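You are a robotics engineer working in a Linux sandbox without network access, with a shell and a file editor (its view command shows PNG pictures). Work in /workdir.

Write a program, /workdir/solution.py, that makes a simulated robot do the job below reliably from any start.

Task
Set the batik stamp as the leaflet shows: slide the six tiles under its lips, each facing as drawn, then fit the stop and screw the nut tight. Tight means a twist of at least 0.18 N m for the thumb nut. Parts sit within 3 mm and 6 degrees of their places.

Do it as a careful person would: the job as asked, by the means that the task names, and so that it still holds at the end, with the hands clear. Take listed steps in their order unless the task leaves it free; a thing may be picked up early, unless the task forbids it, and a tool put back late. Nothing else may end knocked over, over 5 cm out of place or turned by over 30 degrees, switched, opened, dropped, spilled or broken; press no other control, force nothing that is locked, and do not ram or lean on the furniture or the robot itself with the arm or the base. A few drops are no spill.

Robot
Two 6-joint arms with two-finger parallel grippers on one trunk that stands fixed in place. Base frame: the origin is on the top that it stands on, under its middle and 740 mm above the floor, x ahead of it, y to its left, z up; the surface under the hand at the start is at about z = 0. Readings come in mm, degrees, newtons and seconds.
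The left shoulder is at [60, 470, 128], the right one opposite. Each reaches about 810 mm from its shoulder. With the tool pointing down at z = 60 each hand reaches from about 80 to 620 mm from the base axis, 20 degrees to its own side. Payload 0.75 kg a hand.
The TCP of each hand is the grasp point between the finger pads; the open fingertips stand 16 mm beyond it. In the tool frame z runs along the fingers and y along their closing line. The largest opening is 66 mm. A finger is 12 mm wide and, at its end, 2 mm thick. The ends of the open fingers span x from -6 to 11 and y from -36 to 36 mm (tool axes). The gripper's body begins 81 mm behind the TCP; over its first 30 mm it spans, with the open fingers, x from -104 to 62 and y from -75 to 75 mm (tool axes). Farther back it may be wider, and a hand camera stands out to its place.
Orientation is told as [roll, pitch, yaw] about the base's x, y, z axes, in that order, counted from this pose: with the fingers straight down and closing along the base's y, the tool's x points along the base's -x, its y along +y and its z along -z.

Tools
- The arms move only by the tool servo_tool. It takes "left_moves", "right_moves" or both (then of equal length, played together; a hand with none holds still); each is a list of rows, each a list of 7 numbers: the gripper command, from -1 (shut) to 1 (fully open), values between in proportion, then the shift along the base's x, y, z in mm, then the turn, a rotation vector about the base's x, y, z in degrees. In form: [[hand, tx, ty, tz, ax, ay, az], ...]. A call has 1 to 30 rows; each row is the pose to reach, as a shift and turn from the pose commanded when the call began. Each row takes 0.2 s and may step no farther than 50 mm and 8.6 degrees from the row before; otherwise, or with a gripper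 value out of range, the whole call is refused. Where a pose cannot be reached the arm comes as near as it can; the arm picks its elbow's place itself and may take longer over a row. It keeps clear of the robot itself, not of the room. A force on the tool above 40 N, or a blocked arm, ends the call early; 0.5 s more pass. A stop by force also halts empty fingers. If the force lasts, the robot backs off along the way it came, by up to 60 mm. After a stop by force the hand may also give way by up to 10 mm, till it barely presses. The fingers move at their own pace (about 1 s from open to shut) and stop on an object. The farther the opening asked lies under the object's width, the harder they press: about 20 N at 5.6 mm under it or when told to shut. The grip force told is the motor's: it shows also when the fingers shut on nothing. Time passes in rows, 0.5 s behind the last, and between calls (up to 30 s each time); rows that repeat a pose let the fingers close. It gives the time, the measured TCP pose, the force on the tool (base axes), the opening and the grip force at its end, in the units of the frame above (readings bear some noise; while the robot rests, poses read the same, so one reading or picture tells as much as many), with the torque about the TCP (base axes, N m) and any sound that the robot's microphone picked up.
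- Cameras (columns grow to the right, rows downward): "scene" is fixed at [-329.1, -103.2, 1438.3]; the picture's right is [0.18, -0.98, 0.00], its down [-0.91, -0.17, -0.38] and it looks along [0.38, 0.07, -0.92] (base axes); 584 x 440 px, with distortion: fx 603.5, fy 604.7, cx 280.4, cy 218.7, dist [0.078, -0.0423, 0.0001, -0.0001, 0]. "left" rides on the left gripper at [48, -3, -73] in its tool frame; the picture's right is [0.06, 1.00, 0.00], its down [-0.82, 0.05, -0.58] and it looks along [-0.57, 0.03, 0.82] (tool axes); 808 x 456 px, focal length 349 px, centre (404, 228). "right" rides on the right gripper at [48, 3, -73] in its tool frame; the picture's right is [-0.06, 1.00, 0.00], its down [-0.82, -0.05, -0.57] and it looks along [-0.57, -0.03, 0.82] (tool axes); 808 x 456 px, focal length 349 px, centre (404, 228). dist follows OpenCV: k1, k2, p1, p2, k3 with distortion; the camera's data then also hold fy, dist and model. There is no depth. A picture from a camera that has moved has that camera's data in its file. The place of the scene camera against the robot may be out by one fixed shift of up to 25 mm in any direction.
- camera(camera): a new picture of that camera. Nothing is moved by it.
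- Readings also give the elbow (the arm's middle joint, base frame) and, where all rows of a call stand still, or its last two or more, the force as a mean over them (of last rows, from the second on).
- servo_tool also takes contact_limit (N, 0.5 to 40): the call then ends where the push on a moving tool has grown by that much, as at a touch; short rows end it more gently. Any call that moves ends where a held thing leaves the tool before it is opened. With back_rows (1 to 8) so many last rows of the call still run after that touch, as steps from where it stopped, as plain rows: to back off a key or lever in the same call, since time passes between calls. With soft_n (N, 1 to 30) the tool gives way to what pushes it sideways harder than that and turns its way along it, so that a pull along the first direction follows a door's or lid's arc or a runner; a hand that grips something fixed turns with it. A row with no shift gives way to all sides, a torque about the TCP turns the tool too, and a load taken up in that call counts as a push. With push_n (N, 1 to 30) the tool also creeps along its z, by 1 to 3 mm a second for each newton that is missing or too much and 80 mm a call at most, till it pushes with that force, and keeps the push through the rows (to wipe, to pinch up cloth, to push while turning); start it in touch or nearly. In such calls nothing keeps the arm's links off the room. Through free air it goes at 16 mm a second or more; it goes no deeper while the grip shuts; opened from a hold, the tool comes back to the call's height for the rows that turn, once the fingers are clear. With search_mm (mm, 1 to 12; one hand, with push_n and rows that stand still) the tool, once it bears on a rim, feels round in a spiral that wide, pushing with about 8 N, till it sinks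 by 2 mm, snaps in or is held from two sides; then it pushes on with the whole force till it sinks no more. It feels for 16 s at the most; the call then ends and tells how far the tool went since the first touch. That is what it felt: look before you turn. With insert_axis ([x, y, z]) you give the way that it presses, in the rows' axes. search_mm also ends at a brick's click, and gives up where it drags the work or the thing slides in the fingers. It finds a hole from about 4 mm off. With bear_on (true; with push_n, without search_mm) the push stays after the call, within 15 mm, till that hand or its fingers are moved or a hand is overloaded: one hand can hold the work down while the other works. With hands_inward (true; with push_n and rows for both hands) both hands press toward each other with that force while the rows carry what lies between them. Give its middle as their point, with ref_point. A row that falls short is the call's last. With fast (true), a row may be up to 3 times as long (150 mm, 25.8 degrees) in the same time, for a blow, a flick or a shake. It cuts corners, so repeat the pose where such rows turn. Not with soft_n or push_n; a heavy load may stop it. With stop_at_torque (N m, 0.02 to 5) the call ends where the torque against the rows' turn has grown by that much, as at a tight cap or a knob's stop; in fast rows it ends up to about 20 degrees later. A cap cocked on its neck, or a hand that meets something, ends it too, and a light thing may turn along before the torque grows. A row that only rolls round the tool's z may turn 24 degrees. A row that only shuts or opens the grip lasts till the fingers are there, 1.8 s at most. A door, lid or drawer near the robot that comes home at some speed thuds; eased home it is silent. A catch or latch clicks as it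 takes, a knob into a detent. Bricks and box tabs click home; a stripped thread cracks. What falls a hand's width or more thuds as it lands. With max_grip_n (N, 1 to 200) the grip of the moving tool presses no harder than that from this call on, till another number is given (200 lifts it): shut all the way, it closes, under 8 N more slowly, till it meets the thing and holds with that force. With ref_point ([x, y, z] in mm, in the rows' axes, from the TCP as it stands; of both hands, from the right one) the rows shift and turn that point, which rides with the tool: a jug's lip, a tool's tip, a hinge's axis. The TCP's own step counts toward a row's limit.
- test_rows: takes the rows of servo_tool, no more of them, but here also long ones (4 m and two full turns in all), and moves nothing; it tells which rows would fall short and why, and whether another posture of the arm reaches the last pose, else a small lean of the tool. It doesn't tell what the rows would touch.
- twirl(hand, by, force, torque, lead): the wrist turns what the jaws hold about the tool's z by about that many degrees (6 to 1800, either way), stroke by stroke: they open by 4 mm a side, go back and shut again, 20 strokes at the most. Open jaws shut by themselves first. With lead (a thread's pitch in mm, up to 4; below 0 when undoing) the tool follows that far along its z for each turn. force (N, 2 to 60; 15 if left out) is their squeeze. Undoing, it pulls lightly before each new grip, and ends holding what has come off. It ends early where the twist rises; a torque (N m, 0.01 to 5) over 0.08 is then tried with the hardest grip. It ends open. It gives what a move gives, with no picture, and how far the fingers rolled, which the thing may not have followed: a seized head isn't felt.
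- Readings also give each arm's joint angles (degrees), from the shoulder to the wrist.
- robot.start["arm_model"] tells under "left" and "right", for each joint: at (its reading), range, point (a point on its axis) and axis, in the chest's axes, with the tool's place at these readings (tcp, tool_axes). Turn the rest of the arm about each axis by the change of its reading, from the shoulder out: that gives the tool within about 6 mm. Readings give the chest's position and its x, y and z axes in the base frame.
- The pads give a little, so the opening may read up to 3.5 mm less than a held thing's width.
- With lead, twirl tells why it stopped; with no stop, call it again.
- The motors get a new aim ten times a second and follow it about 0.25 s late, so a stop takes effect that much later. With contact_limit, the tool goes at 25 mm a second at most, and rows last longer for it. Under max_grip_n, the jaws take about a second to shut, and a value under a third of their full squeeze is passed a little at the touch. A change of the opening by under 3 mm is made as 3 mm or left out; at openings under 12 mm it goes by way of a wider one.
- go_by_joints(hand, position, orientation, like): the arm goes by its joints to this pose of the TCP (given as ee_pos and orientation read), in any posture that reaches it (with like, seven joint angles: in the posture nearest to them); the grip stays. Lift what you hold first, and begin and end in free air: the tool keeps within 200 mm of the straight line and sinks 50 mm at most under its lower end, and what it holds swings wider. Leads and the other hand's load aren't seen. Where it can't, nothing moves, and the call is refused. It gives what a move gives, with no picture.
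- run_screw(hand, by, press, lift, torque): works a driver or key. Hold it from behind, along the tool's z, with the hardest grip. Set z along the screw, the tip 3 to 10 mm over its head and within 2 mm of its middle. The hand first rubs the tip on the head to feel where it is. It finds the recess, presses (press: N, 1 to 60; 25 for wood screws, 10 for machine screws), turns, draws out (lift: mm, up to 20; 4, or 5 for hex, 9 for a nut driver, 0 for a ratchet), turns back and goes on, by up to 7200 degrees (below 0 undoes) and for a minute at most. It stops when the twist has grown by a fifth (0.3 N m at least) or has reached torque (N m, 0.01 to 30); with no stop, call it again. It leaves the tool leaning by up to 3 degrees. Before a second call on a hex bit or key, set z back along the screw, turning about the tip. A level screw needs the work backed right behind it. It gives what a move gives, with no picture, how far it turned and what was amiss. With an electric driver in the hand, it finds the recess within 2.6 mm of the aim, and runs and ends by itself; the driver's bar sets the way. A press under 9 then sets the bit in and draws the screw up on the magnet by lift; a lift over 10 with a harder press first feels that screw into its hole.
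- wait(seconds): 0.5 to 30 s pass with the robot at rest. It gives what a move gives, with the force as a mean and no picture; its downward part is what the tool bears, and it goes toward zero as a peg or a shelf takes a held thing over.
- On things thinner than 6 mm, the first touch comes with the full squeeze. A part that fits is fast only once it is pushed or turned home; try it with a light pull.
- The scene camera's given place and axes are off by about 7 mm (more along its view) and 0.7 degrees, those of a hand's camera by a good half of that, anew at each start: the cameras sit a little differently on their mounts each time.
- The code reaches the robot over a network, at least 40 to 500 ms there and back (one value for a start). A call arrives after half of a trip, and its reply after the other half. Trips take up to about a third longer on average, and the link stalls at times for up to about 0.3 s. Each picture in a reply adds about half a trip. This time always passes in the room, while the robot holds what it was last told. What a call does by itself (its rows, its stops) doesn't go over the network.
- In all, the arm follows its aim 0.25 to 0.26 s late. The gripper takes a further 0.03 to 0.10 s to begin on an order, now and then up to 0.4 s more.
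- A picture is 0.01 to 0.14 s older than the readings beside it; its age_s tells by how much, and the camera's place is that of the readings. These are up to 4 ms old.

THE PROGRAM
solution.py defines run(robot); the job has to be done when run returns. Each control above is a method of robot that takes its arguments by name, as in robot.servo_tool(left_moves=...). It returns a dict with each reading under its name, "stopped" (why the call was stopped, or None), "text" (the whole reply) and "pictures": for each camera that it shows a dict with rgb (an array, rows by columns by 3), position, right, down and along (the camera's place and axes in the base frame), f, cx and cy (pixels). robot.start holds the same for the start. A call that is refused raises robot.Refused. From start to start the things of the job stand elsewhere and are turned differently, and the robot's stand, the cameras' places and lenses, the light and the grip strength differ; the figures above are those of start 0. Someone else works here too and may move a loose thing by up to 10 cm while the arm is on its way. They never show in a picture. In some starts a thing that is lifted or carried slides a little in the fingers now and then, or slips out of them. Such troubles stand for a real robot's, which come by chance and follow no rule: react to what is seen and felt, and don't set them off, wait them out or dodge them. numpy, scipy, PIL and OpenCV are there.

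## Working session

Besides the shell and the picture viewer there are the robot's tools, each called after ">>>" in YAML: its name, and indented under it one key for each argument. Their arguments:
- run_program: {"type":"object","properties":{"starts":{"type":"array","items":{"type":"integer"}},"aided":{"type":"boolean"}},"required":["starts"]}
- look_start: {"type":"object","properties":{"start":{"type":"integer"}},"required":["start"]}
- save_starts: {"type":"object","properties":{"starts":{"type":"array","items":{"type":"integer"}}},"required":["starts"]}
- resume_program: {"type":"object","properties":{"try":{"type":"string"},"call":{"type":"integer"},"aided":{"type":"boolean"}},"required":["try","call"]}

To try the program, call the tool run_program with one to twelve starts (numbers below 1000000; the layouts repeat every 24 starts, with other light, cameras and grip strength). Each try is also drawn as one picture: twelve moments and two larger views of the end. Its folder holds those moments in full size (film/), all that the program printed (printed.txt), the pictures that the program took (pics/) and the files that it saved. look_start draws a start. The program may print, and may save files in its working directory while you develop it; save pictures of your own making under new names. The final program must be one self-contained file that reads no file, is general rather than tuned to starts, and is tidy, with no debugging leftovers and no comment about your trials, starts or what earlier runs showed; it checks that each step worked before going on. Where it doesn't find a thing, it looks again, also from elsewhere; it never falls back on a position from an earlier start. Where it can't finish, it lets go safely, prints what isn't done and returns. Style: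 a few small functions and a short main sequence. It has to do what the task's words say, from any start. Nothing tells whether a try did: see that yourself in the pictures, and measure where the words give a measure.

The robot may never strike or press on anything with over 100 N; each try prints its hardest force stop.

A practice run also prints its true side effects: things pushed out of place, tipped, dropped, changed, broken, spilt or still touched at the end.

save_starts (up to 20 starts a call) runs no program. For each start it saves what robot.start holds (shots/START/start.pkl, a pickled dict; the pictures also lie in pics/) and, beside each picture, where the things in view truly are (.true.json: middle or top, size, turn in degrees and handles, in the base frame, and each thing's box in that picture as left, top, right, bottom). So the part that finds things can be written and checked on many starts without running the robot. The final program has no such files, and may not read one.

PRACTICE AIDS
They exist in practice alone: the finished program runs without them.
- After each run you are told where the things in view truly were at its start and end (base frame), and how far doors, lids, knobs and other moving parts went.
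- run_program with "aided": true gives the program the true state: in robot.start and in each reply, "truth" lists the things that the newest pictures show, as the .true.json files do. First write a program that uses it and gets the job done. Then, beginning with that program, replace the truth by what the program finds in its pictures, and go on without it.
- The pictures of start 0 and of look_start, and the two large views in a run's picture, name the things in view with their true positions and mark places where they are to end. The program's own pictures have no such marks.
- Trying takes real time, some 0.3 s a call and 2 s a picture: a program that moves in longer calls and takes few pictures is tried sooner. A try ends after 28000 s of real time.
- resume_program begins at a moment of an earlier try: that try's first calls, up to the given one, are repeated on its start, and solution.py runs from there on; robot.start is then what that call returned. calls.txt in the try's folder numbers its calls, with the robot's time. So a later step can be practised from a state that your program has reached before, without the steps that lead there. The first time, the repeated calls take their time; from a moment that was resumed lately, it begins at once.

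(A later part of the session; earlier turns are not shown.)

```bash
cd /workdir && cat src/d_arm.py src/e_bench.py src/f_plan.py
```

```text
# ---------------------------------------------------------------- the arms

# By friction a joint moves only once its aim leads it by about this many degrees.
PLAY = np.array([0.2, 0.8, 0.4, 0.2, 0.35, 0.25])
STRIDE = 32    # mm in a row
# The sets of joints for a small correction, those that move most finely first.
JOINT_SETS = sorted((list(joints) for count in range(1, 7) for joints in itertools.combinations(range(6), count)),
                    key=lambda joints: np.array([4, 9, 6, 1.5, 2, 1])[joints].sum())


def between(side, a, b, mm):
    """Joint postures from a to b, close enough to be rows."""
    poses = [forward(side, q) for q in np.linspace(a, b, 7)]
    steps = np.array([as_step(inv(one) @ two) for one, two in zip(poses, poses[1:])])
    count = 6 * max(norm(steps[:, :3], axis=1).max() / mm, norm(steps[:, 3:], axis=1).max() / 7.8)
    return list(np.linspace(a, b, int(count) + 2)[1:])


class Arm:
    """One arm with its calibration. It learns the lead that each joint's aim needs as it moves."""

    def __init__(self, robot, side, offsets):
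        self.robot, self.side, self.offsets = robot, side, offsets
        self.take(robot.start)
        self.aim, self.sag, self.play = self.read, np.zeros(6), PLAY
        self.mount = inv(self.pose) @ View(robot.start["pictures"][side]).pose
        self.jaw, self.kind, self.held, self.tried = 1.0, None, None, []

    @property
    def q(self):
        return self.read + self.offsets

    @property
    def pose(self):
        return forward(self.side, self.q)

    @property
    def holding(self):
        return bool(self.kind) and abs(self.gap - self.kind.span(inv(self.held)) + 1) < 4

    @property
    def bearing_down(self):
        return self.reply[self.side + "_force"][2] > 6

    @property
    def twist(self):
        """The torque with which the hand turns about its z."""
        return -self.pose[:3, 2] @ self.reply[self.side + "_moment"]

    def take(self, reply):
        pose = shift(*reply[self.side + "_ee_pos"])
        pose[:3, :3] = Rotation.from_euler("xyz", reply[self.side + "_orientation"], degrees=True).as_matrix()
        self.read, self.reply = inverse(self.side, pose @ DOWN), reply
        self.gap = reply[self.side + "_finger_gap"]

    def picture(self):
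        """A picture at rest, placed by the arm's readings and its calibration."""
        self.take(self.robot.wait(seconds=0.5))
        view = View(self.robot.camera(camera=self.side)["pictures"][self.side])
        view.pose = self.pose @ self.mount
        return view

    def send(self, aims, mm=STRIDE, **watch):
        """Moves the commanded pose through these joint aims. Tells whether a watched torque stopped it."""
        rows = [row for a, b in zip([self.aim, *aims], aims) for row in between(self.side, a, b, mm)]
        for first in range(0, len(rows), 22):
            start, moves = forward(self.side, self.aim), []
            for aim in rows[first:first + 22]:
                pose = forward(self.side, aim)
                moves.append([self.jaw, *(pose - start)[:3, 3].tolist(), *as_step(pose @ inv(start))[3:].tolist()])
            self.take(self.robot.servo_tool(**{self.side + "_moves": moves}, **watch))
            self.aim, stopped = aim, self.reply["stopped"]
            short = as_step(inv(forward(self.side, aim - self.sag)) @ forward(self.side, self.read))
            if stopped or norm(short[:3]) > 35 or norm(short[3:]) > 10:
                self.aim = self.read + self.sag * (not stopped)
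                if watch and "torque" in str(stopped):
                    return True
                raise Failed(f"the {self.side} arm did not get there ({stopped or 'it fell short'})")
        return False

    def drive(self, stops, mm=STRIDE, relax=True):
        """Goes through joint postures, leading each joint the way it is to move. Gives the last ways."""
        stops, aims = [self.read] + [q - self.offsets for q in stops], []
        for a, b in zip(stops, stops[1:]):
            way = np.sign(b - a) * (abs(b - a) > 0.02)
            aims += [q + self.sag + way * self.play for q in (a, b)]
        self.send(aims + [aims[-1]] * 2 + [stops[-1] + self.sag] * relax, mm)
        return way

    def move(self, *stops, mm=STRIDE):
        """Drives through free air and learns from how far each joint fell short."""
        small = abs(stops[-1] - [self.q, *stops][-2]) < 2
        way = self.drive(stops, mm)
        short = (stops[-1] - self.q) * np.where(small, 0.8, 1)
        lead = self.sag + way * self.play + short
        self.play = np.clip(self.play + small * way * short / 2, 0.3 * PLAY, 2 * PLAY)
        self.sag = np.clip(lead - way * self.play, -2, 2)
        self.aim = self.aim + self.sag - (lead - way * self.play)

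    def relax(self):
        """Stops pressing on whatever the hand touches."""
        self.send([self.read + self.sag])

    def settle(self, goal, tolerance, tries=8):
        """Brings the tool or what it holds to a pose, within a tolerance in that pose's axes."""
        held = np.eye(4) if self.held is None else self.held

        def miss(q):
            return as_step(inv(goal) @ forward(self.side, q) @ held) / tolerance

        for _ in range(tries):
            now, slope = miss(self.q), slopes(miss, self.q)
            if abs(now).max() < 1:
                break
            for joints in JOINT_SETS:
                step = np.zeros(6)
                step[joints] = np.linalg.lstsq(slope[:, joints], -now, rcond=None)[0]
                if abs(now + slope @ step).max() < 0.65 and abs(step).max() < 3:
                    break
            self.move(self.q + step)
        return abs(miss(self.q)).max() < 1

    def nodded(self, q, rise):
        """The posture in which the shoulder alone has raised the tool from q."""
        out = norm(forward(self.side, q)[:2, 3] - SHOULDER[self.side][:2])
        return q - np.eye(6)[1] * np.degrees(rise / out)

    def roll(self, angle, **watch):
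        """Turns the last joint alone to an angle."""
        return self.send([np.r_[self.aim[:5], angle - self.offsets[5]]] * 3, **watch)

    def set_gap(self, gap):
        self.jaw = float(np.clip(gap / 33 - 1, -1, 1))
        self.send([self.aim])

    def posture(self, pose):
        q = inverse(self.side, pose)
        if not within_limits(q):
            raise Failed(f"the {self.side} arm can't reach a pose")
        return q

    def aloft(self, waist, out=150):
        """A posture high over everything, with the camera looking outward."""
        return inverse(self.side, flat(*SHOULDER[self.side][:2], waist) @ shift(out, 0, 335) @ DOWN)

    def find_fingers(self, views):
        """Corrects the camera's mount by where it sees the open fingers."""
        offsets = itertools.product((0, -5, 5), (0, -5, 5), (0, -7, 7, -14, 14))
        guesses, fits = [shift(*offset) @ inv(self.mount) for offset in offsets], []
        for view in views:
            fits.append(view.best_fit(FINGERS, guesses, (8, 8, 8, 0.3, 0.3, 0.3), anchored=True))
            if fits[-1].share > 0.88:
                break
        fit = max(fits, key=lambda fit: fit.share)
        if fit.share < 0.7:
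            raise Failed(f"the {self.side} camera does not show its fingers")
        self.mount = inv(fit.pose)

# ---------------------------------------------------------------- what stands on the table

@dataclass(eq=False)
class Part:
    kind: Kind
    pose: np.ndarray
    vague: float = 300          # about the distance from which it was seen
    upright: bool = True        # if not, it has fallen over toward the pose's x

    def apart(self, point):
        return norm(self.pose[:2, 3] - point[:2])


class Bench:
    """The arms, the stamp, the leaflet and the loose parts, as far as they are known."""

    def __init__(self, robot):
        self.robot = robot
        # A Kalman filter's state: each arm's joint offsets, then the stamp's x, y and yaw.
        self.state = np.zeros(15)
        self.doubt = np.diag(np.square([1.2, 1.2, 1.5, 2.5, 2.5, 3] * 2 + [20, 20, 3]))
        self.arms = [Arm(robot, "left", self.state[:6]), Arm(robot, "right", self.state[6:12])]
        self.leaflet, self.parts, self.tiles_set = None, [], 0

    @property
    def stamp(self):
        return flat(*self.state[12:])

    def calibrate(self, arm, fit, stamp=True):
        """Learns from a sighting of the stamp, or of a part that stands somewhere on the table."""
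        own = slice(0, 6) if arm.side == "left" else slice(6, 12)

        def miss(state):
            seen = forward(arm.side, arm.read + state[own]) @ arm.mount @ fit.pose
            return as_step(inv(seen) @ (flat(*state[12:]) if stamp else flat(*seen[:2, 3], yaw_of(seen))))

        floor = (0.4, 0.4, 0.5, 0.3, 0.15, 0.1) if stamp else (99, 99, 1.5, 1, 1, 99)
        state = self.state.copy()
        for _ in range(3):
            slope = slopes(miss, state)
            noise = inv(fit.info + 1e-4 * np.eye(6)) + np.diag(np.square(floor)) + 0.01 * slope[:, own] @ slope[:, own].T
            gain = self.doubt @ slope.T @ inv(slope @ self.doubt @ slope.T + noise)
            state = self.state - gain @ (miss(state) + slope @ (self.state - state))
        self.state[:] = state
        self.doubt = self.doubt - gain @ slope @ self.doubt

    def fixtures(self):
        """The things that stand still, as boxes: pose, half sizes, radius of the upright edges."""
        stamp, row = self.stamp, TILE * self.tiles_set / 2
        boxes = [(stamp @ shift(z=10), (139, 47, 10), 0), (stamp @ shift(z=37), (126, 28, 37), 0),
                 (stamp @ shift(STUD, 0, 77), (3, 3, 10), 3),
                 *((stamp @ shift(x, 0, 33), (27, 39, 33), 0) for x in (-110, 110)),
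                 (shift(z=65), (48, 48, 65), 48), (shift(z=90) @ turn("y", -16) @ shift(z=240), (38, 38, 270), 38),
                 (self.leaflet @ LEAFLET_FACE @ shift(y=148), (220, 156, 7), 0),
                 (self.leaflet @ LEAFLET_BACK @ shift(y=135), (220, 142, 10), 0)]
        boxes += [(shift(*shoulder[:2], 85), (100, 100, 85), 100) for shoulder in SHOULDER.values()]
        return boxes + [(stamp @ shift(SEAT + TILE / 2 - row, 0, 82), (row, 15, 14), 0)] * (row > 0)

    def obstacles(self, but=()):
        """A function that tells how far points are from all that is on the table but some parts."""
        boxes = self.fixtures()
        for part in self.parts:
            radius, height = 0.92 * norm(part.kind.half[:2]), part.kind.half[2]
            middle = apply(part.pose, (0, 0, height))
            boxes += [(shift(*middle), (radius, radius, height), radius)] * (part not in but)
        poses, half, radius = (np.array(column, float) for column in zip(*boxes))
        into = inv(poses)

        def distance(points):
            over = abs(points @ into[:, :3, :3].swapaxes(1, 2) + into[:, None, :3, 3]) - half[:, None]
            side = np.hypot(*np.maximum(over[..., :2] + radius[:, None, None], 0).T).T - radius[:, None]
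            return np.hypot(np.maximum(side, 0), np.maximum(over[..., 2], 0)).min(0)

        return distance

    def in_the_clear(self, eye, points):
        """Which points no fixture hides from an eye."""
        return ~hidden(eye, np.array(points), [(pose, np.subtract(half, (r / 2, r / 2, 0))) for pose, half, r in self.fixtures()])

    def blockers(self, view):
        """Where the row of tiles and after it the stop may be, as boxes in a camera's frame."""
        half = (SEAT + TILE / 2 - END_WALL) / 2
        boxes = [(shift(END_WALL + half, 0, 82), (half + 1, 16, 15))] * (self.tiles_set > 0)
        boxes += [(shift(STUD - HOLE, 0, FLOOR + 5), STOP.half)] * (self.tiles_set == len(DESIGN))
        return [(inv(view.pose) @ self.stamp @ pose, half) for pose, half in boxes]

    def notice(self, view, missing=None):
        """Brings the list of loose parts up to date with a picture. A missing kind may lie upside down."""
        eye = view.pose[:3, 3]
        bare = cv2.erode(((view.value > 110) & (view.sat < 0.2)).astype(np.uint8), np.ones((5, 5), np.uint8))
        for part in list(self.parts):
            middle = apply(part.pose, (0, 0, part.kind.half[2]))
            if view.lookup(bare, view.where(middle)) and self.in_the_clear(eye, [middle])[0]:
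                self.parts.remove(part)
        for kind in KINDS:
            for spot, vague in view.blobs(kind, upended=kind is missing):
                if (TABLE[0] - 20 < spot[:2]).all() and (spot[:2] < TABLE[1]).all() and self.in_the_clear(eye, [spot])[0]:
                    self.add(Part(kind, shift(*spot[:2]), vague))

    def add(self, part):
        """Lists a part, unless one at the same place was seen better."""
        same = [old for old in self.parts if old.apart(part.pose[:, 3]) < 29]
        if all(part.vague <= old.vague for old in same):
            self.parts = [old for old in self.parts if old not in same] + [part]

    def forget(self, part, radius, kinds=()):
        """Strikes from the list all of a part's kind, and of other kinds, that is so near to it."""
        kinds = (part.kind, *kinds)
        self.parts = [old for old in self.parts if old.kind not in kinds or old.apart(part.pose[:, 3]) > radius]

# ---------------------------------------------------------------- planning

HOVER, SPARE, RELAY = 42, 15, 35    # height before a grasp, spare opening, effort of a regrasp
TILTS = (0, 10, -10, 20, -20, 32, -32)


@dataclass
class Plan:
    """An arm takes a part by a grasp to a goal: into the stamp, or to a spot for a regrasp."""
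    arm: Arm
    grasp: np.ndarray
    goal: np.ndarray
    final: bool
    effort: float


NO_PLAN = Plan(None, None, None, False, np.inf)


def easiest(plans):
    return min([NO_PLAN, *plans], key=lambda plan: plan.effort)


def grasps(kind, yaws, tilts, places=(0,)):
    """Tool poses in a part's frame: at places along its x, turned by yaws, leaning by tilts."""
    pads = shift(0 if kind is NUT else -3, 0, -12)
    return [flat(x * (yaw % 180 == 0), 0, yaw, kind.grip_at + 4 + abs(tilt) / 12)
            @ turn("y", -tilt if yaw >= 180 else tilt) @ DOWN @ pads
            for x in places for yaw in yaws for tilt in tilts]


def opening(kind, grasp):
    return min(66, kind.span(grasp) + SPARE)


def room(arm, q, gap, distance, load=()):
    """How far the arm and points that it carries stay from the obstacles in posture q."""
    elbow, wrist, tool = links(arm.side, q)
    hand = apply(tool, np.vstack([hand_points(round(gap)), *load]))
    clear = distance(np.vstack([np.linspace(elbow[:3, 3], wrist[:3, 3], 8), hand]))
    return min(clear[:8].min() - 45, clear[8:].min(), hand[:, 2].min() + 10)


def effort(arm, kind, pose, grasp, distance):
    """How awkward it is to come down to a part's pose with a grasp; infinite where that can't be done."""
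    low = inverse(arm.side, pose @ grasp)
    if not within_limits(low, 6):
        return np.inf
    high = inverse(arm.side, shift(z=HOVER) @ pose @ grasp)
    if not within_limits(high, 4):
        return np.inf
    in_stamp = abs(pose[2, 3] - FLOOR) < 12    # there the fingers come close to the rails by design
    way = (low + (high - low) * in_stamp / 3, (low + high) / 2, high)
    clear = min(room(arm, q, opening(kind, grasp), distance) for q in way)
    tilt = np.degrees(np.arccos(np.clip(-(pose @ grasp)[2, 2], -1, 1)))
    awkward = max(0, 12 - clear) ** 2 / 2 + max(0, 55 - low[2]) + abs(low[5]) / 40 + tilt / 3
    awkward += sum(40 * (abs(q - low).max() < 6) for q in arm.tried)
    return awkward if clear > 2 else np.inf


def ways_to_set(bench, kind, place):
    """The arms and grasps with which a part can be brought to its place in the stamp.

    The fingers close across the channel. The camera sees most from the side of the stud, and
    from the last tile on it has to be there.
    """
    distance, plans = bench.obstacles(but=bench.parts), []
    across = grasps(kind, (0, 180), TILTS[:5], (HOLE, HOLE / 2) if kind is STOP else (0,))
    across = grasps(kind, range(0, 360, 30), (0,)) if kind is NUT else across
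    for arm, grasp, yaw in itertools.product(bench.arms, across, range(0, 360, kind.alike)):
        goal = place @ turn("z", yaw)
        poor_view = (goal @ grasp)[0, 0] < 0.9
        if not poor_view or bench.tiles_set < len(DESIGN) - 1:
            path = [goal] + [shift(SEAT - ENTRY + 6) @ goal] * (kind in TILES)
            cost = max(effort(arm, kind, bench.stamp @ at, grasp, distance) for at in path)
            plans.append(Plan(arm, grasp, goal, True, 2 * cost + 15 * poor_view))
    return plans


def ways_to_put(bench, part, arm, grasp, lean):
    """The plans by which an arm with this grasp can put a part on the table, leaning so."""
    distance = bench.obstacles(but=[part])
    goals = [flat(*spot, yaw) @ lean for spot in free_spots(bench, part, [arm], distance)[:24:2]
             for yaw in range(0, 360, 30)]
    return [Plan(arm, grasp, goal, False, effort(arm, part.kind, goal, grasp, distance) + count / 30)
            for count, goal in enumerate(goals)]


def ways_to_right(bench, part):
    """The arms and grasps with which a fallen part can be tipped most of the way back."""
    tipped = shift(-part.kind.half[2]) @ turn("y", -70) @ shift(part.kind.half[2])
    return [easiest(ways_to_put(bench, part, arm, grasp, tipped))
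            for arm in bench.arms for grasp in grasps(part.kind, (0, 180), (25, 35, 45))]


def hazard(point):
    """How bad it is to lose a part here: the worse, the higher it is and the nearer to the table's edge."""
    inside = min(*(point[:2] - TABLE[0]), *(TABLE[1] - point[:2]))
    return point[2] / 60 + 40 * np.exp(-max(inside, 0) / (10 + 0.4 * max(point[2], 0)))


def free_spots(bench, part, arms, distance):
    """Spots on the table for a regrasp, the roomiest, safest and easiest to reach first."""
    spots = np.mgrid[-40:540:30, -420:421:30, 9:10].reshape(3, -1).T.astype(float)
    clear = np.minimum(distance(spots), distance(spots + (0, 0, 18)))
    reach = np.array([norm(spots[:, :2] - SHOULDER[arm.side][:2], axis=1) for arm in arms]).max(0)
    merit = np.minimum(clear, 85) - 0.5 * np.maximum(reach - 530, 0) - 0.04 * norm(spots - part.pose[:3, 3], axis=1)
    overhead = spots + (0, 0, 130)
    merit -= [3 * hazard(point) for point in overhead]
    merit += sum(50 * bench.in_the_clear(apply(end, (0, 0, 140)), overhead) for end in (part.pose, bench.stamp))
    usable = (clear > 34) & (reach < 690)
    return spots[usable][np.argsort(-merit[usable]), :2]


def plan_for(bench, part, settings):
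    """The easiest next move that brings a part toward its place."""
    distance = bench.obstacles(but=[part])
    settings = [plan for plan in settings if plan.effort < np.inf]

    def taking(plans, pose):
        return [replace(plan, effort=plan.effort + effort(plan.arm, part.kind, pose, plan.grasp, distance))
                for plan in plans]

    best = easiest(taking(settings, part.pose))
    if best.effort < easiest(settings).effort + RELAY:
        return best
    apart = 180 if not part.upright else 30 if part.kind is NUT else 90
    loose = grasps(part.kind, range(0, 360, apart), TILTS, (0, HOLE, -HOLE) if part.kind is STOP else (0,))
    any_way = [Plan(arm, grasp, None, False, RELAY) for arm in bench.arms for grasp in loose]
    picks = sorted((plan for plan in taking(any_way, part.pose) if plan.effort < np.inf), key=lambda plan: plan.effort)
    setter = easiest(settings).arm
    if not picks or not setter:
        return best
    onward = [sorted(settings, key=lambda plan: plan.effort)[:10]]
    if all(pick.arm is not setter for pick in picks):
        onward.append([replace(plan, effort=4 * RELAY) for plan in any_way if plan.arm is setter])
    for seconds in onward:
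        for count, spot in enumerate(free_spots(bench, part, (picks[0].arm, setter), distance)[:40]):
            for pose in (flat(*spot, yaw) for yaw in range(0, 360 if apart > 30 else 30, 15)):
                second = easiest(taking(seconds, pose)).effort + count / 2
                if second + picks[0].effort < best.effort:
                    first = easiest(taking(picks[:16], pose))
                    best = easiest([best, replace(first, goal=pose, effort=first.effort + second)])
            if best.effort < picks[0].effort + seconds[0].effort + 10 + 3 * count:
                return best
    return best


def raised(arm, q, height, out):
    """The posture with the tool at least so high and at most so far out from the shoulder."""
    pose = forward(arm.side, q)
    away = pose[:2, 3] - SHOULDER[arm.side][:2]
    return inverse(arm.side, shift(*away * min(0, out / norm(away) - 1), max(0, height - pose[2, 3])) @ pose)


def route(bench, arm, goal):
    """Postures that lead to a goal posture by a short way with room to spare, and with a load by a low one."""
    distance, gap = bench.obstacles(), max(arm.gap, 33 * (arm.jaw + 1))
    load = [apply(arm.held @ shift(z=arm.kind.half[2]), np.multiply(corner, arm.kind.half))
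            for corner in itertools.product((-1, 1), repeat=3) if arm.kind]

    def clearance(q):
        return room(arm, q, gap, distance, load)

    def upward(q):
        vias = [raised(arm, q, *how) for how in ((0, 999), (105, 999), (105, 330), (150, 540), (230, 470), (335, 300))]
        return [via for via in vias if within_limits(via)] + [np.r_[arm.aloft(q[0], 250)[:5], q[5]]]

    def ways_out(q):
        """Ways up from a posture; from a tight spot also such that begin with a step aside."""
        steps = [flat(0, 0, yaw) @ flat(55, 0, -yaw, 20) for yaw in range(0, 360, 45) if load or clearance(q) < 15]
        asides = filter(within_limits, (inverse(arm.side, step @ forward(arm.side, q)) for step in steps))
        asides = sorted(asides, key=lambda aside: -clearance(aside) - 2 * clearance((aside + q) / 2))[:1]
        return [[via] for via in upward(q)] + [[aside, via] for aside in asides for via in upward(aside)]

    def legs(stops):
        return [q for a, b in zip([arm.q, *stops], stops) for q in between(arm.side, a, b, 22)]

    best, least = None, np.inf
    options = [[*up, *down[::-1], goal] for up, down in itertools.product(ways_out(arm.q), ways_out(goal))]
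    for stops, path in sorted(((stops, legs(stops)) for stops in options), key=lambda pair: len(pair[1])):
        cost = len(path) + sum(hazard(apply(forward(arm.side, q), load[0])) for q in path if load)
        for count, q in enumerate(path):
            if cost < least:
                clear = clearance(q)
                cost += max(0, 24 - clear) ** 2 / 40 + max(0, 12 - clear) ** 2 if clear > 1 else 200 if count < 2 else np.inf
        if cost < least:
            best, least = stops, cost
    if not best:
        raise Failed(f"no free way for the {arm.side} arm")
    return [b for a, b in zip([arm.q, *best], best) if abs(b - a).max() > 0.01] or [goal]
```

```bash
cd /workdir && cat src/g_look.py src/h_job.py
```

```text
# ---------------------------------------------------------------- looking

def park(bench, arm):
    home = arm.aloft(-25 if arm.side == "left" else 25)
    if abs(arm.q - home).max() > 8:
        arm.move(*route(bench, arm, home))


def go(bench, arm, q):
    """Takes an arm to a posture, with the other one out of the way."""
    park(bench, bench.arms[arm is bench.arms[0]])
    arm.move(*route(bench, arm, q))


def bearing(arm, point):
    x, y = point[:2] - SHOULDER[arm.side][:2]
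    return np.degrees(np.arctan2(y, x))


def swing(arm, out=150, first=-5):
    """Swings an arm over its side of the table and yields a picture at each stop."""
    for waist in range(first, 135, 33):
        arm.move(arm.aloft(waist if arm.side == "right" else -waist, out))
        yield arm.picture()
    arm.move(arm.aloft(-25 if arm.side == "left" else 25))


def sweep(bench, missing=None, out=150, first=-5):
    """Looks for loose parts all over the table."""
    for arm in bench.arms:
        park(bench, arm)
    for arm in bench.arms:
        for view in swing(arm, out, first):
            bench.notice(view, missing)


def find_roughly(bench):
    """The stamp's and the leaflet's rough poses, from the scene camera or else from the hands."""
    stamp = leaflet = (None, 0.3)
    scene = [View(bench.robot.camera(camera="scene")["pictures"]["scene"])]
    for views in (scene, *map(swing, bench.arms)):
        for view in views:
            stamp = max(stamp, view.locate(stamp_probes(), view.orange()), key=lambda pair: pair[1])
            leaflet = max(leaflet, view.locate(leaflet_probes(), view.printed()), key=lambda pair: pair[1])
        if stamp[1] > 0.55 and leaflet[1] > 0.5:
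            break
    if stamp[0] is None or leaflet[0] is None:
        raise Failed("the stamp or the leaflet was not found")
    return stamp[0], leaflet[0]


def sight_stamp(bench, arm, rough):
    """Looks at the whole stamp from above, from several places if need be, and gives the best fit."""
    far = norm(rough[:2, 3] - SHOULDER[arm.side][:2])
    for aside, short in ((0, 200), (-10, 300), (10, 130), (20, 250), (-20, 180)):
        arm.move(arm.aloft(bearing(arm, rough[:, 3]) + aside, np.clip(far - short, 150, 310)))
        view = arm.picture()
        seen, _ = view.locate(stamp_probes(), view.orange())
        guesses = [inv(view.pose) @ seen @ flat(x, 0, yaw) for x in (-12, 0, 12) for yaw in (0, 180)]
        fit = view.best_fit(STAMP, guesses, (20, 20, 20, 3, 3, 3), (10, 6, 4, 3, 2, 2))
        if fit.share > 0.76 and fit.matched > 290 and norm((seen - rough)[:2, 3]) < 130:
            return fit
    return None


def survey(bench):
    """Finds the stamp, the leaflet and the parts, and calibrates both arms on the stamp."""
    for arm in bench.arms:
        lifted = raised(arm, arm.q, 335, 400)
        arm.move(*[lifted] * int(within_limits(lifted)), arm.aloft(0))
        arm.find_fingers(swing(arm))
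    rough, leaflet = find_roughly(bench)
    known = False
    for arm in sorted(bench.arms, key=lambda arm: norm(rough[:2, 3] - SHOULDER[arm.side][:2])):
        fit = sight_stamp(bench, arm, rough)
        if fit and not known:
            flipped = (inv(rough) @ arm.pose @ arm.mount @ fit.pose)[0, 0] < 0
            bench.state[12:], known = (*rough[:2, 3], yaw_of(rough) + 180 * flipped), True
        if fit:
            bench.calibrate(arm, fit)
        arm.move(arm.aloft(-25 if arm.side == "left" else 25))
    if not known:
        raise Failed("the stamp was not seen clearly")
    bench.leaflet = shift(*(bench.stamp - rough)[:2, 3]) @ leaflet
    sweep(bench)


def fit_part(view, shapes, places, blockers):
    """The best fit of a part near these poses, and whether that is in the first of its shapes."""
    around = [shift(*step) @ place for step in ((0, 0), (7, 0), (-7, 0), (0, 7), (0, -7)) for place in places]
    level, leaning, fits = (10, 10, 6, 0.5, 0.5, 20), [15] * 6, []
    for count, poses, spread in ((1, places, level), (1, around, level), (9, around, level), (9, around, leaning)):
        guesses = [inv(view.pose) @ pose for pose in poses]
        fits += [(view.best_fit(shape, guesses, spread, blockers=blockers), shape is shapes[0]) for shape in shapes[:count]]
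        fit, upright = max(fits, key=lambda pair: pair[0].score)
        if fit.share > 0.72:
            break
    return fit, upright


def measure(bench, arm, part, any_way):
    """Looks at a loose part and gives it as it lies now, or None if it isn't there."""
    view, kind, level = arm.picture(), part.kind, part.pose[2, 3]
    spot = min((spot for spot, _ in view.blobs(kind, level, any_way) if part.apart(spot) < (70 if any_way else 30)),
               key=part.apart, default=part.pose[:, 3])
    if any_way:
        places = [flat(*spot[:2], yaw, level) for yaw in range(0, 360, 30 if kind is not NUT else 40)]
    else:
        offsets = [(0, 0), (4, 4), (4, -4), (-4, 4), (-4, -4), spot[:2] - part.pose[:2, 3]]
        places = [shift(x, y) @ part.pose for x, y in offsets]
    fit, upright = fit_part(view, [kind.shape] + kind.fallen() * any_way, places, bench.blockers(view))
    found, pose = fit.share > 0.55 and fit.matched > 25, view.pose @ fit.pose
    if found and upright and abs(pose[2, 3]) < 12 and pose[2, 2] > 0.998:
        bench.calibrate(arm, fit, stamp=False)
        view.pose = arm.pose @ arm.mount
    bench.forget(part, 1)
    bench.notice(view)
    if not found:
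        bench.forget(part, 25)
        return None
    pose = view.pose @ fit.pose
    if pose[2, 2] > 0.998:
        pose = flat(*pose[:2, 3], yaw_of(pose), pose[2, 3])
    part = Part(kind, pose, upright=upright)
    bench.forget(part, 42)
    bench.add(part)
    return part


def viewpoints(bench, point):
    """Arms and postures from which a hand camera sees a point well, the easiest first."""
    distance, options = bench.obstacles(), []
    for arm, height, yaw, tilt in itertools.product(bench.arms, (115, 170, 240), (0, 45, -45, 90, -90), (0, 18, 36)):
        pose = flat(*point[:2], bearing(arm, point), point[2]) @ turn("y", -tilt) @ flat(0, 0, yaw, height) @ DOWN
        q = inverse(arm.side, pose)
        if within_limits(q, 6) and bench.in_the_clear((pose @ arm.mount)[:3, 3], [point + (0, 0, 8)])[0]:
            cost = height / 10 + abs(yaw) / 10 + tilt / 2 + abs(q - arm.q).max() / 12
            options.append((cost + 3 * max(0, 25 - room(arm, q, 66, distance)), arm, q))
    return [option[1:] for option in sorted(options, key=lambda option: option[0]) if option[0] < 110]


def look_at(bench, part):
    """Takes a close look where a part is thought to be. Gives it as it lies, or None."""
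    for arm, q in viewpoints(bench, part.pose[:3, 3])[:1]:
        arm.jaw = 1.0
        go(bench, arm, q)
        return measure(bench, arm, part, any_way=True)
    bench.forget(part, 1)
    return None


def find(bench, kind, near):
    """A loose part of this kind, first one on the stamp. Searches the table again if there is none."""
    for search in (None, (150, -5), (320, 10), (240, -20)):
        if search:
            sweep(bench, kind, *search)
        for _ in range(4):
            parts = [part for part in bench.parts if part.kind is kind]
            seen = parts and look_at(bench, min(parts, key=lambda p: p.apart(near) + p.vague / 2 - 20 * p.pose[2, 3]))
            if seen:
                return seen
    raise Failed(f"no {kind.name} was found")


def look_at_held(arm):
    """A picture, from which the pose of the part in the fingers is measured again."""
    view, pads = arm.picture(), shift(3, 0, 10)
    slides = [shift(x, 0, z) for x, z in ((0, 0), (4, 0), (-4, 0), (0, 5))]
    slides += [pads @ turn("y", pivot) @ inv(pads) for pivot in (-24, -12, 12, 24) if arm.kind is not NUT]
    spins = (0, 10, -10) if arm.kind is NUT else (0,)
    guesses = [inv(arm.mount) @ slide @ arm.held @ turn("z", spin) for slide in slides for spin in spins]
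    fit = view.best_fit(arm.kind.shape, guesses, (4, 3, 3, 2, 8, 3 + max(spins)), anchored=True)
    if fit.share < 0.3 or not arm.holding:
        raise Failed(f"the {arm.kind.name} is not in the fingers as it was")
    arm.held = arm.mount @ fit.pose
    return view


def faces_right(arm):
    """Whether the held tile's design looks more as it should than turned round."""
    view = arm.picture()
    right, wrong = (view.best_fit(arm.kind.shape, [inv(arm.mount) @ arm.held @ turn("z", yaw)], [2] * 6) for yaw in (0, 180))
    return arm.kind.alike == 180 or right.score > wrong.score


def stamp_in(bench, arm, view):
    """The stamp's pose as this arm sees it from close by, past the part that it may hold."""
    blockers = bench.blockers(view)
    if arm.kind:
        x, y, z = arm.kind.half
        blockers += [(inv(arm.mount) @ arm.held @ shift(z=half[2]), np.add(half, 1))
                     for half in ((x, arm.kind.width / 2, z), (x, y, 1.5))]
    for along, across in (((0, 6, -6), (0, 5, -5)), ((0, 6, -6, 12, -12), (0, 2.5, -2.5, 5, -5, 8, -8))):
        guesses = [inv(view.pose) @ bench.stamp @ shift(x, y) for x in along for y in across]
        fit = view.best_fit(MOUTH, guesses, (4, 4, 2, 0.4, 0.4, 1), blockers=blockers, anchored=True)
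        if fit.share > 0.75:
            break
    if fit.share < 0.5 or fit.matched < 25:
        raise Failed("the stamp was not seen from close by")
    bench.calibrate(arm, fit)
    view.pose = arm.pose @ arm.mount
    return view.pose @ fit.pose


def on_stud(view, kind, place):
    """The pose of the stop or the nut, if a picture shows it squarely at this place or lower."""
    guesses = [inv(view.pose) @ place @ flat(0, 0, yaw, z) for z in (0, -5) for yaw in (0, 15)]
    fit = view.best_fit(kind.shape, guesses, (3, 3, 5, 2, 2, 20), anchored=True)
    off = as_step(inv(place) @ view.pose @ fit.pose)
    square = norm(off[3:5]) < 5 and (kind is NUT or abs(off[5]) < 4)
    return view.pose @ fit.pose if fit.share > 0.5 and square and norm(off[:2]) < 6 and off[2] < 2.3 else None


def look_at_stud(bench, kind, place):
    """Looks with the arm that sets the stop or the nut. Gives the arm, and the part's pose if it is on the stud."""
    plan = easiest(ways_to_set(bench, kind, place))
    if plan is NO_PLAN:
        raise Failed("no arm reaches the stud")
    arm = plan.arm
    arm.jaw = opening(kind, plan.grasp) / 33 - 1
    go(bench, arm, arm.posture(bench.stamp @ shift(z=HOVER - 10) @ plan.goal @ plan.grasp))
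    view = arm.picture()
    return arm, on_stud(view, kind, stamp_in(bench, arm, view) @ place)

# ---------------------------------------------------------------- the job

ROUGH, FINE = np.array([2.5, 2.5, 2.5, 2, 2, 2.5]), np.array([1.5, 1.5, 1, 2, 2, 2.5])
AROUND = [(0, 0), (0, 0), (1, 0), (-1, 0), (0, 0.8), (0, -0.8), (2, 0), (-2, 0)]
LEAD_IN, NOD = 4.5, 5.5    # a part enters its place so far above it, and is lowered from so much higher
NUT_GAP = 38
# Twists as read, in N m: the 0.18 asked for plus the joint's friction and noise, and that with a margin.
FIRM, TIGHT = 0.26, 0.32


def lift(arm, height=HOVER):
    arm.move(arm.posture(shift(z=height) @ arm.pose), mm=20)


def lift_part(bench, arm):
    """Lifts the held part. A tile that is under the lips is drawn out first."""
    for extra in (0, 3, 6, 10):
        x, y, z = held_in(bench.stamp, arm)[:3]
        if arm.kind not in TILES or x > ENTRY - 2 or abs(y) > 5 or abs(z - FLOOR) > 2.5:
            return lift(arm)
        push(arm, bench.stamp, ENTRY + extra)
    raise Failed(f"the {arm.kind.name} is stuck under the lips")


def let_go(arm):
    """Opens the fingers without dragging the part, and rises."""
    arm.relax()
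    arm.set_gap(opening(arm.kind, inv(arm.held)))
    arm.kind = arm.held = None
    lift(arm)


def pick_up(bench, part, plan):
    """Takes a loose part. Tells whether it is in the hand."""
    arm, kind = plan.arm, part.kind
    arm.jaw = opening(kind, plan.grasp) / 33 - 1
    for _ in range(3):
        go(bench, arm, arm.posture(shift(z=HOVER) @ part.pose @ plan.grasp))
        seen = measure(bench, arm, part, any_way=not part.upright)
        if not seen or seen.upright != part.upright:
            return False
        if part.apart(seen.pose[:, 3]) < 8:
            break
        part = seen
    target = seen.pose @ plan.grasp
    possible = effort(arm, kind, seen.pose, plan.grasp, bench.obstacles(but=[seen])) < np.inf
    arm.tried.append(inverse(arm.side, target))
    if not possible or not arm.settle(shift(z=2 * kind.half[2] - kind.grip_at + 8) @ target, ROUGH):
        return False
    arm.move(arm.posture(target), mm=12)
    arm.settle(target, FINE, tries=3)
    arm.set_gap(0)
    arm.kind, arm.held = kind, inv(arm.pose) @ seen.pose
    if not arm.holding:
        let_go(arm)
        return False
    bench.parts.remove(seen)
    arm.tried.pop()
    lift_part(bench, arm)
    return True


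def put_down(bench, arm, pose):
    """Puts the held part on the table."""
    go(bench, arm, arm.posture(shift(z=HOVER) @ pose @ inv(arm.held)))
    arm.settle(shift(z=10) @ pose, ROUGH)
    arm.drive([arm.posture(shift(z=-4) @ pose @ inv(arm.held))], mm=6, relax=False)
    bench.add(Part(arm.kind, shift(*pose[:2, 3])))
    let_go(arm)


def fetch(bench, kind, place):
    """Brings a part of this kind into a hand that can set it, by way of regrasps if need be."""
    settings = ways_to_set(bench, kind, place)
    if easiest(settings) is NO_PLAN:
        raise Failed(f"no arm can bring the {kind.name} to its place")
    near = SHOULDER[easiest(settings).arm.side]
    for _ in range(10):
        part = find(bench, kind, near)
        plan = plan_for(bench, part, settings if part.upright else ways_to_right(bench, part))
        if plan is NO_PLAN:
            bench.forget(part, 90, KINDS)
            raise Failed(f"the {kind.name} can't be grasped")
        if pick_up(bench, part, plan):
            if plan.final:
                return plan
            put_down(bench, plan.arm, plan.goal)
            near = plan.goal[:, 3]
    raise Failed(f"the {kind.name} could not be picked up")


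def hover_over(bench, arm, goal, tolerance):
    """Holds the part where a nod of the shoulder brings it to a goal in the stamp. Gives the stamp's pose."""
    for _ in range(5):
        stamp = stamp_in(bench, arm, look_at_held(arm))
        above = forward(arm.side, arm.nodded(arm.posture(stamp @ goal @ inv(arm.held)), NOD)) @ arm.held
        if (abs(as_step(inv(above) @ arm.pose @ arm.held)) < 1.3 * np.array(tolerance)).all():
            break
        arm.settle(above, tolerance)
    return stamp


def held_in(stamp, arm):
    return as_step(inv(stamp) @ arm.pose @ arm.held)


def press_down(arm, depth):
    """Nods the shoulder until the tool has sunk so far or bears on something."""
    start, level = arm.q, arm.pose[2, 3] - depth
    for extra in (3, 6, 9, 12):
        arm.drive([arm.nodded(start, -depth - extra)], mm=5, relax=False)
        if arm.pose[2, 3] < level + 0.5 or arm.bearing_down:
            break


def lower_into(bench, arm, goal, tolerance):
    """Lowers the held part to a snug place in the stamp, lifting and aiming again where it catches."""
    for x, y in AROUND:
        aim = shift(x, y, LEAD_IN) @ goal
        arm.move(arm.nodded(arm.posture(bench.stamp @ aim @ inv(arm.held)), NOD), mm=10)
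        stamp = hover_over(bench, arm, aim, tolerance)
        for _ in range(3):
            press_down(arm, held_in(stamp, arm)[2] - goal[2, 3])
            stamp = stamp_in(bench, arm, look_at_held(arm))
            if held_in(stamp, arm)[2] < goal[2, 3] + 1.2:
                return stamp
            if arm.bearing_down:
                break
    raise Failed(f"the {arm.kind.name} does not go in")


def bring(bench, kind, place, above):
    """Fetches a part and holds it so far above its place. Gives the arm and the part's goal."""
    plan = fetch(bench, kind, place)
    arm = plan.arm
    go(bench, arm, arm.posture(bench.stamp @ shift(z=12) @ above @ plan.goal @ inv(arm.held)))
    stamp = stamp_in(bench, arm, look_at_held(arm))
    arm.settle(stamp @ above @ plan.goal, (2, 2, 3, 2, 2, 2))
    return arm, plan.goal


def slide_in(bench, arm, stamp):
    """Slides the seated tile under the lips. The last one pushes the whole row against the end wall."""
    for extra in (0, 4, 10, 18):
        push(arm, stamp, SEAT - extra - 6 * (bench.tiles_set == len(DESIGN) - 1))
        stamp = stamp_in(bench, arm, look_at_held(arm))
        if held_in(stamp, arm)[0] < SEAT + 1.3:
            return
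    raise Failed(f"the {arm.kind.name} does not slide in")


def push(arm, stamp, x):
    """Moves the held tile along the channel to x, bearing lightly on the floor."""
    ways = (0, x - held_in(stamp, arm)[0])
    arm.drive([arm.posture(stamp @ shift(way, 0, -4) @ inv(stamp) @ arm.pose) for way in ways], mm=6, relax=False)


def set_tile(bench, kind, yaw):
    arm, goal = bring(bench, kind, flat(ENTRY, 0, yaw, FLOOR), shift(z=31))
    if not faces_right(arm):
        raise Failed(f"the {kind.name} faces the wrong way")
    stamp = lower_into(bench, arm, goal, (1.2, 0.3, 2, 1.2, 2, 0.8))
    slide_in(bench, arm, stamp)
    bench.tiles_set += 1
    let_go(arm)


def fit_stop(bench):
    place = flat(STUD - HOLE, 0, 0, FLOOR)
    if look_at_stud(bench, STOP, place)[1] is not None:
        return
    arm, goal = bring(bench, STOP, place, shift(-22, 0, 38))
    stamp = stamp_in(bench, arm, look_at_held(arm))
    for height in (35, 25):
        arm.settle(stamp @ shift(3, 0, height) @ goal, (1.5, 1.5, 2, 2, 2, 2))
    stamp = lower_into(bench, arm, shift(z=15) @ goal, (0.5, 0.4, 1.5, 1.2, 1.5, 0.8))
    arm.drive([arm.posture(stamp @ shift(z=-4) @ goal @ inv(arm.held))], mm=6, relax=False)
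    let_go(arm)
    if look_at_stud(bench, STOP, place)[1] is None:
        bench.add(Part(STOP, bench.stamp @ place))
        raise Failed("the stop does not sit between the rails")


def free_roll(bench, arm, way):
    """How far the last joint can turn one way before the hand comes near something."""
    distance, q = bench.obstacles(), arm.posture(shift(z=20) @ arm.pose)
    angle = arm.q[5]
    while abs(angle + 5 * way) < 163 and room(arm, np.r_[q[:5], angle + 5 * way], NUT_GAP, distance) > 15:
        angle += 5 * way
    return angle


def stroke(bench, arm):
    """Turns the gripped nut as far as the hand can and opens the fingers. Gives the greatest twist."""
    last, twist = free_roll(bench, arm, 1), 0.0
    if arm.roll(max(last - 20, arm.q[5]), stop_at_torque=0.12):
        for angle in np.arange(arm.q[5] + 3, min(last, arm.q[5] + 45), 2.5):
            arm.roll(angle)
            twist = max(twist, arm.twist)
            if twist > TIGHT:
                break
    arm.relax()
    arm.set_gap(NUT_GAP)
    return twist


def regrip(bench, arm, place):
    """Turns the open hand back, looks where the nut is now and grips it there."""
    arm.roll(free_roll(bench, arm, -1))
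    nut = on_stud(arm.picture(), NUT, bench.stamp @ place)
    if nut is None:
        raise Failed("the nut is not on the stud")
    arm.settle(round_nut(arm, nut), (1.2, 1.2, 1.2, 2, 2, 30))
    arm.set_gap(0)


def round_nut(arm, nut):
    """The tool's pose for turning the nut, at the hand's present yaw."""
    return flat(*nut[:2, 3], yaw_of(arm.pose @ DOWN), nut[2, 3] + 1) @ grasps(NUT, (0,), (0,))[0]


def tighten(bench, arm, place):
    """Turns the nut stroke by stroke. A weak grip slips on it early, so three firm strokes count as tight too."""
    twists = []
    while max(twists, default=0) < TIGHT and sum(twist > FIRM for twist in twists) < 3:
        if len(twists) > 40:
            raise Failed("the nut does not get tight")
        regrip(bench, arm, place)
        twists.append(stroke(bench, arm))
    lift(arm)


def screw_nut(bench):
    place = flat(STUD, 0, 0, THREAD_TOP)
    arm, nut = look_at_stud(bench, NUT, place)
    if nut is None:
        arm, goal = bring(bench, NUT, place, shift(-16, 0, 24))
        lower_into(bench, arm, goal, (0.5, 0.4, 1.5, 1.2, 1.5, 5))
        press_down(arm, 2)
        arm.kind = arm.held = None
        stroke(bench, arm)
    else:
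        arm.move(arm.posture(round_nut(arm, nut)), mm=12)
    tighten(bench, arm, place)
    if look_at_stud(bench, NUT, flat(STUD, 0, 0, STOP_TOP))[1] is None:
        raise Failed("the nut is tight, but not down on the stop")


def recover(bench):
    """Frees the hands after a mishap, and looks where the part has got to."""
    for arm in bench.arms:
        arm.relax()
        kind = arm.kind
        last = arm.pose @ arm.held if kind else None
        if arm.holding and (kind in TILES or not FLOOR - 3 < last[2, 3] < STUD_TOP - 2):
            lift_part(bench, arm)
            plan = easiest(ways_to_put(bench, Part(kind, last), arm, inv(arm.held), np.eye(4)))
            if plan is NO_PLAN:
                raise Failed(f"there is no spot for the {kind.name}")
            put_down(bench, arm, plan.goal)
        else:
            arm.kind = arm.held = None
            if arm.pose[2, 3] < 125:
                arm.set_gap(arm.gap + 12)
                lift(arm)
            if kind:
                look_for_dropped(bench, kind, last[:3, 3])


def look_for_dropped(bench, kind, point):
    """Looks under the point where a part left the hand: on and beside the stamp, if that is near."""
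    x, y, _ = apply(inv(bench.stamp), point)
    places = [shift(*point[:2])]
    if abs(x) < 190 and abs(y) < 90:
        x = np.clip(x, -110, 110)
        places = [bench.stamp @ shift(x, *yz) for yz in ((0, FLOOR), (65, 0), (-65, 0))] + places
    for place in places:
        seen = look_at(bench, Part(kind, place))
        if seen:
            return
    sweep(bench, kind)


def withdraw(bench):
    for arm in bench.arms:
        park(bench, arm)


def attempt(bench, step, *details):
    """Does a step of the job, trying again after a mishap. Tells whether it worked."""
    for count in range(8):
        try:
            if count:
                recover(bench)
            step(bench, *details)
            return True
        except (Failed, bench.robot.Refused) as why:
            print(f"Trouble in {step.__name__}: {why}")
    return False


def run(robot):
    bench = Bench(robot)
    steps = [("finding the things", survey),
             *((f"tile {n} ({kind.name})", set_tile, kind, yaw) for n, (kind, yaw) in enumerate(DESIGN, 1)),
             ("the stop", fit_stop), ("the nut", screw_nut)]
    while steps and attempt(bench, *steps[0][1:]):
        del steps[0]
    if steps:
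        attempt(bench, recover)
        print("Not done:", ", ".join(step[0] for step in steps))
    attempt(bench, withdraw)
```

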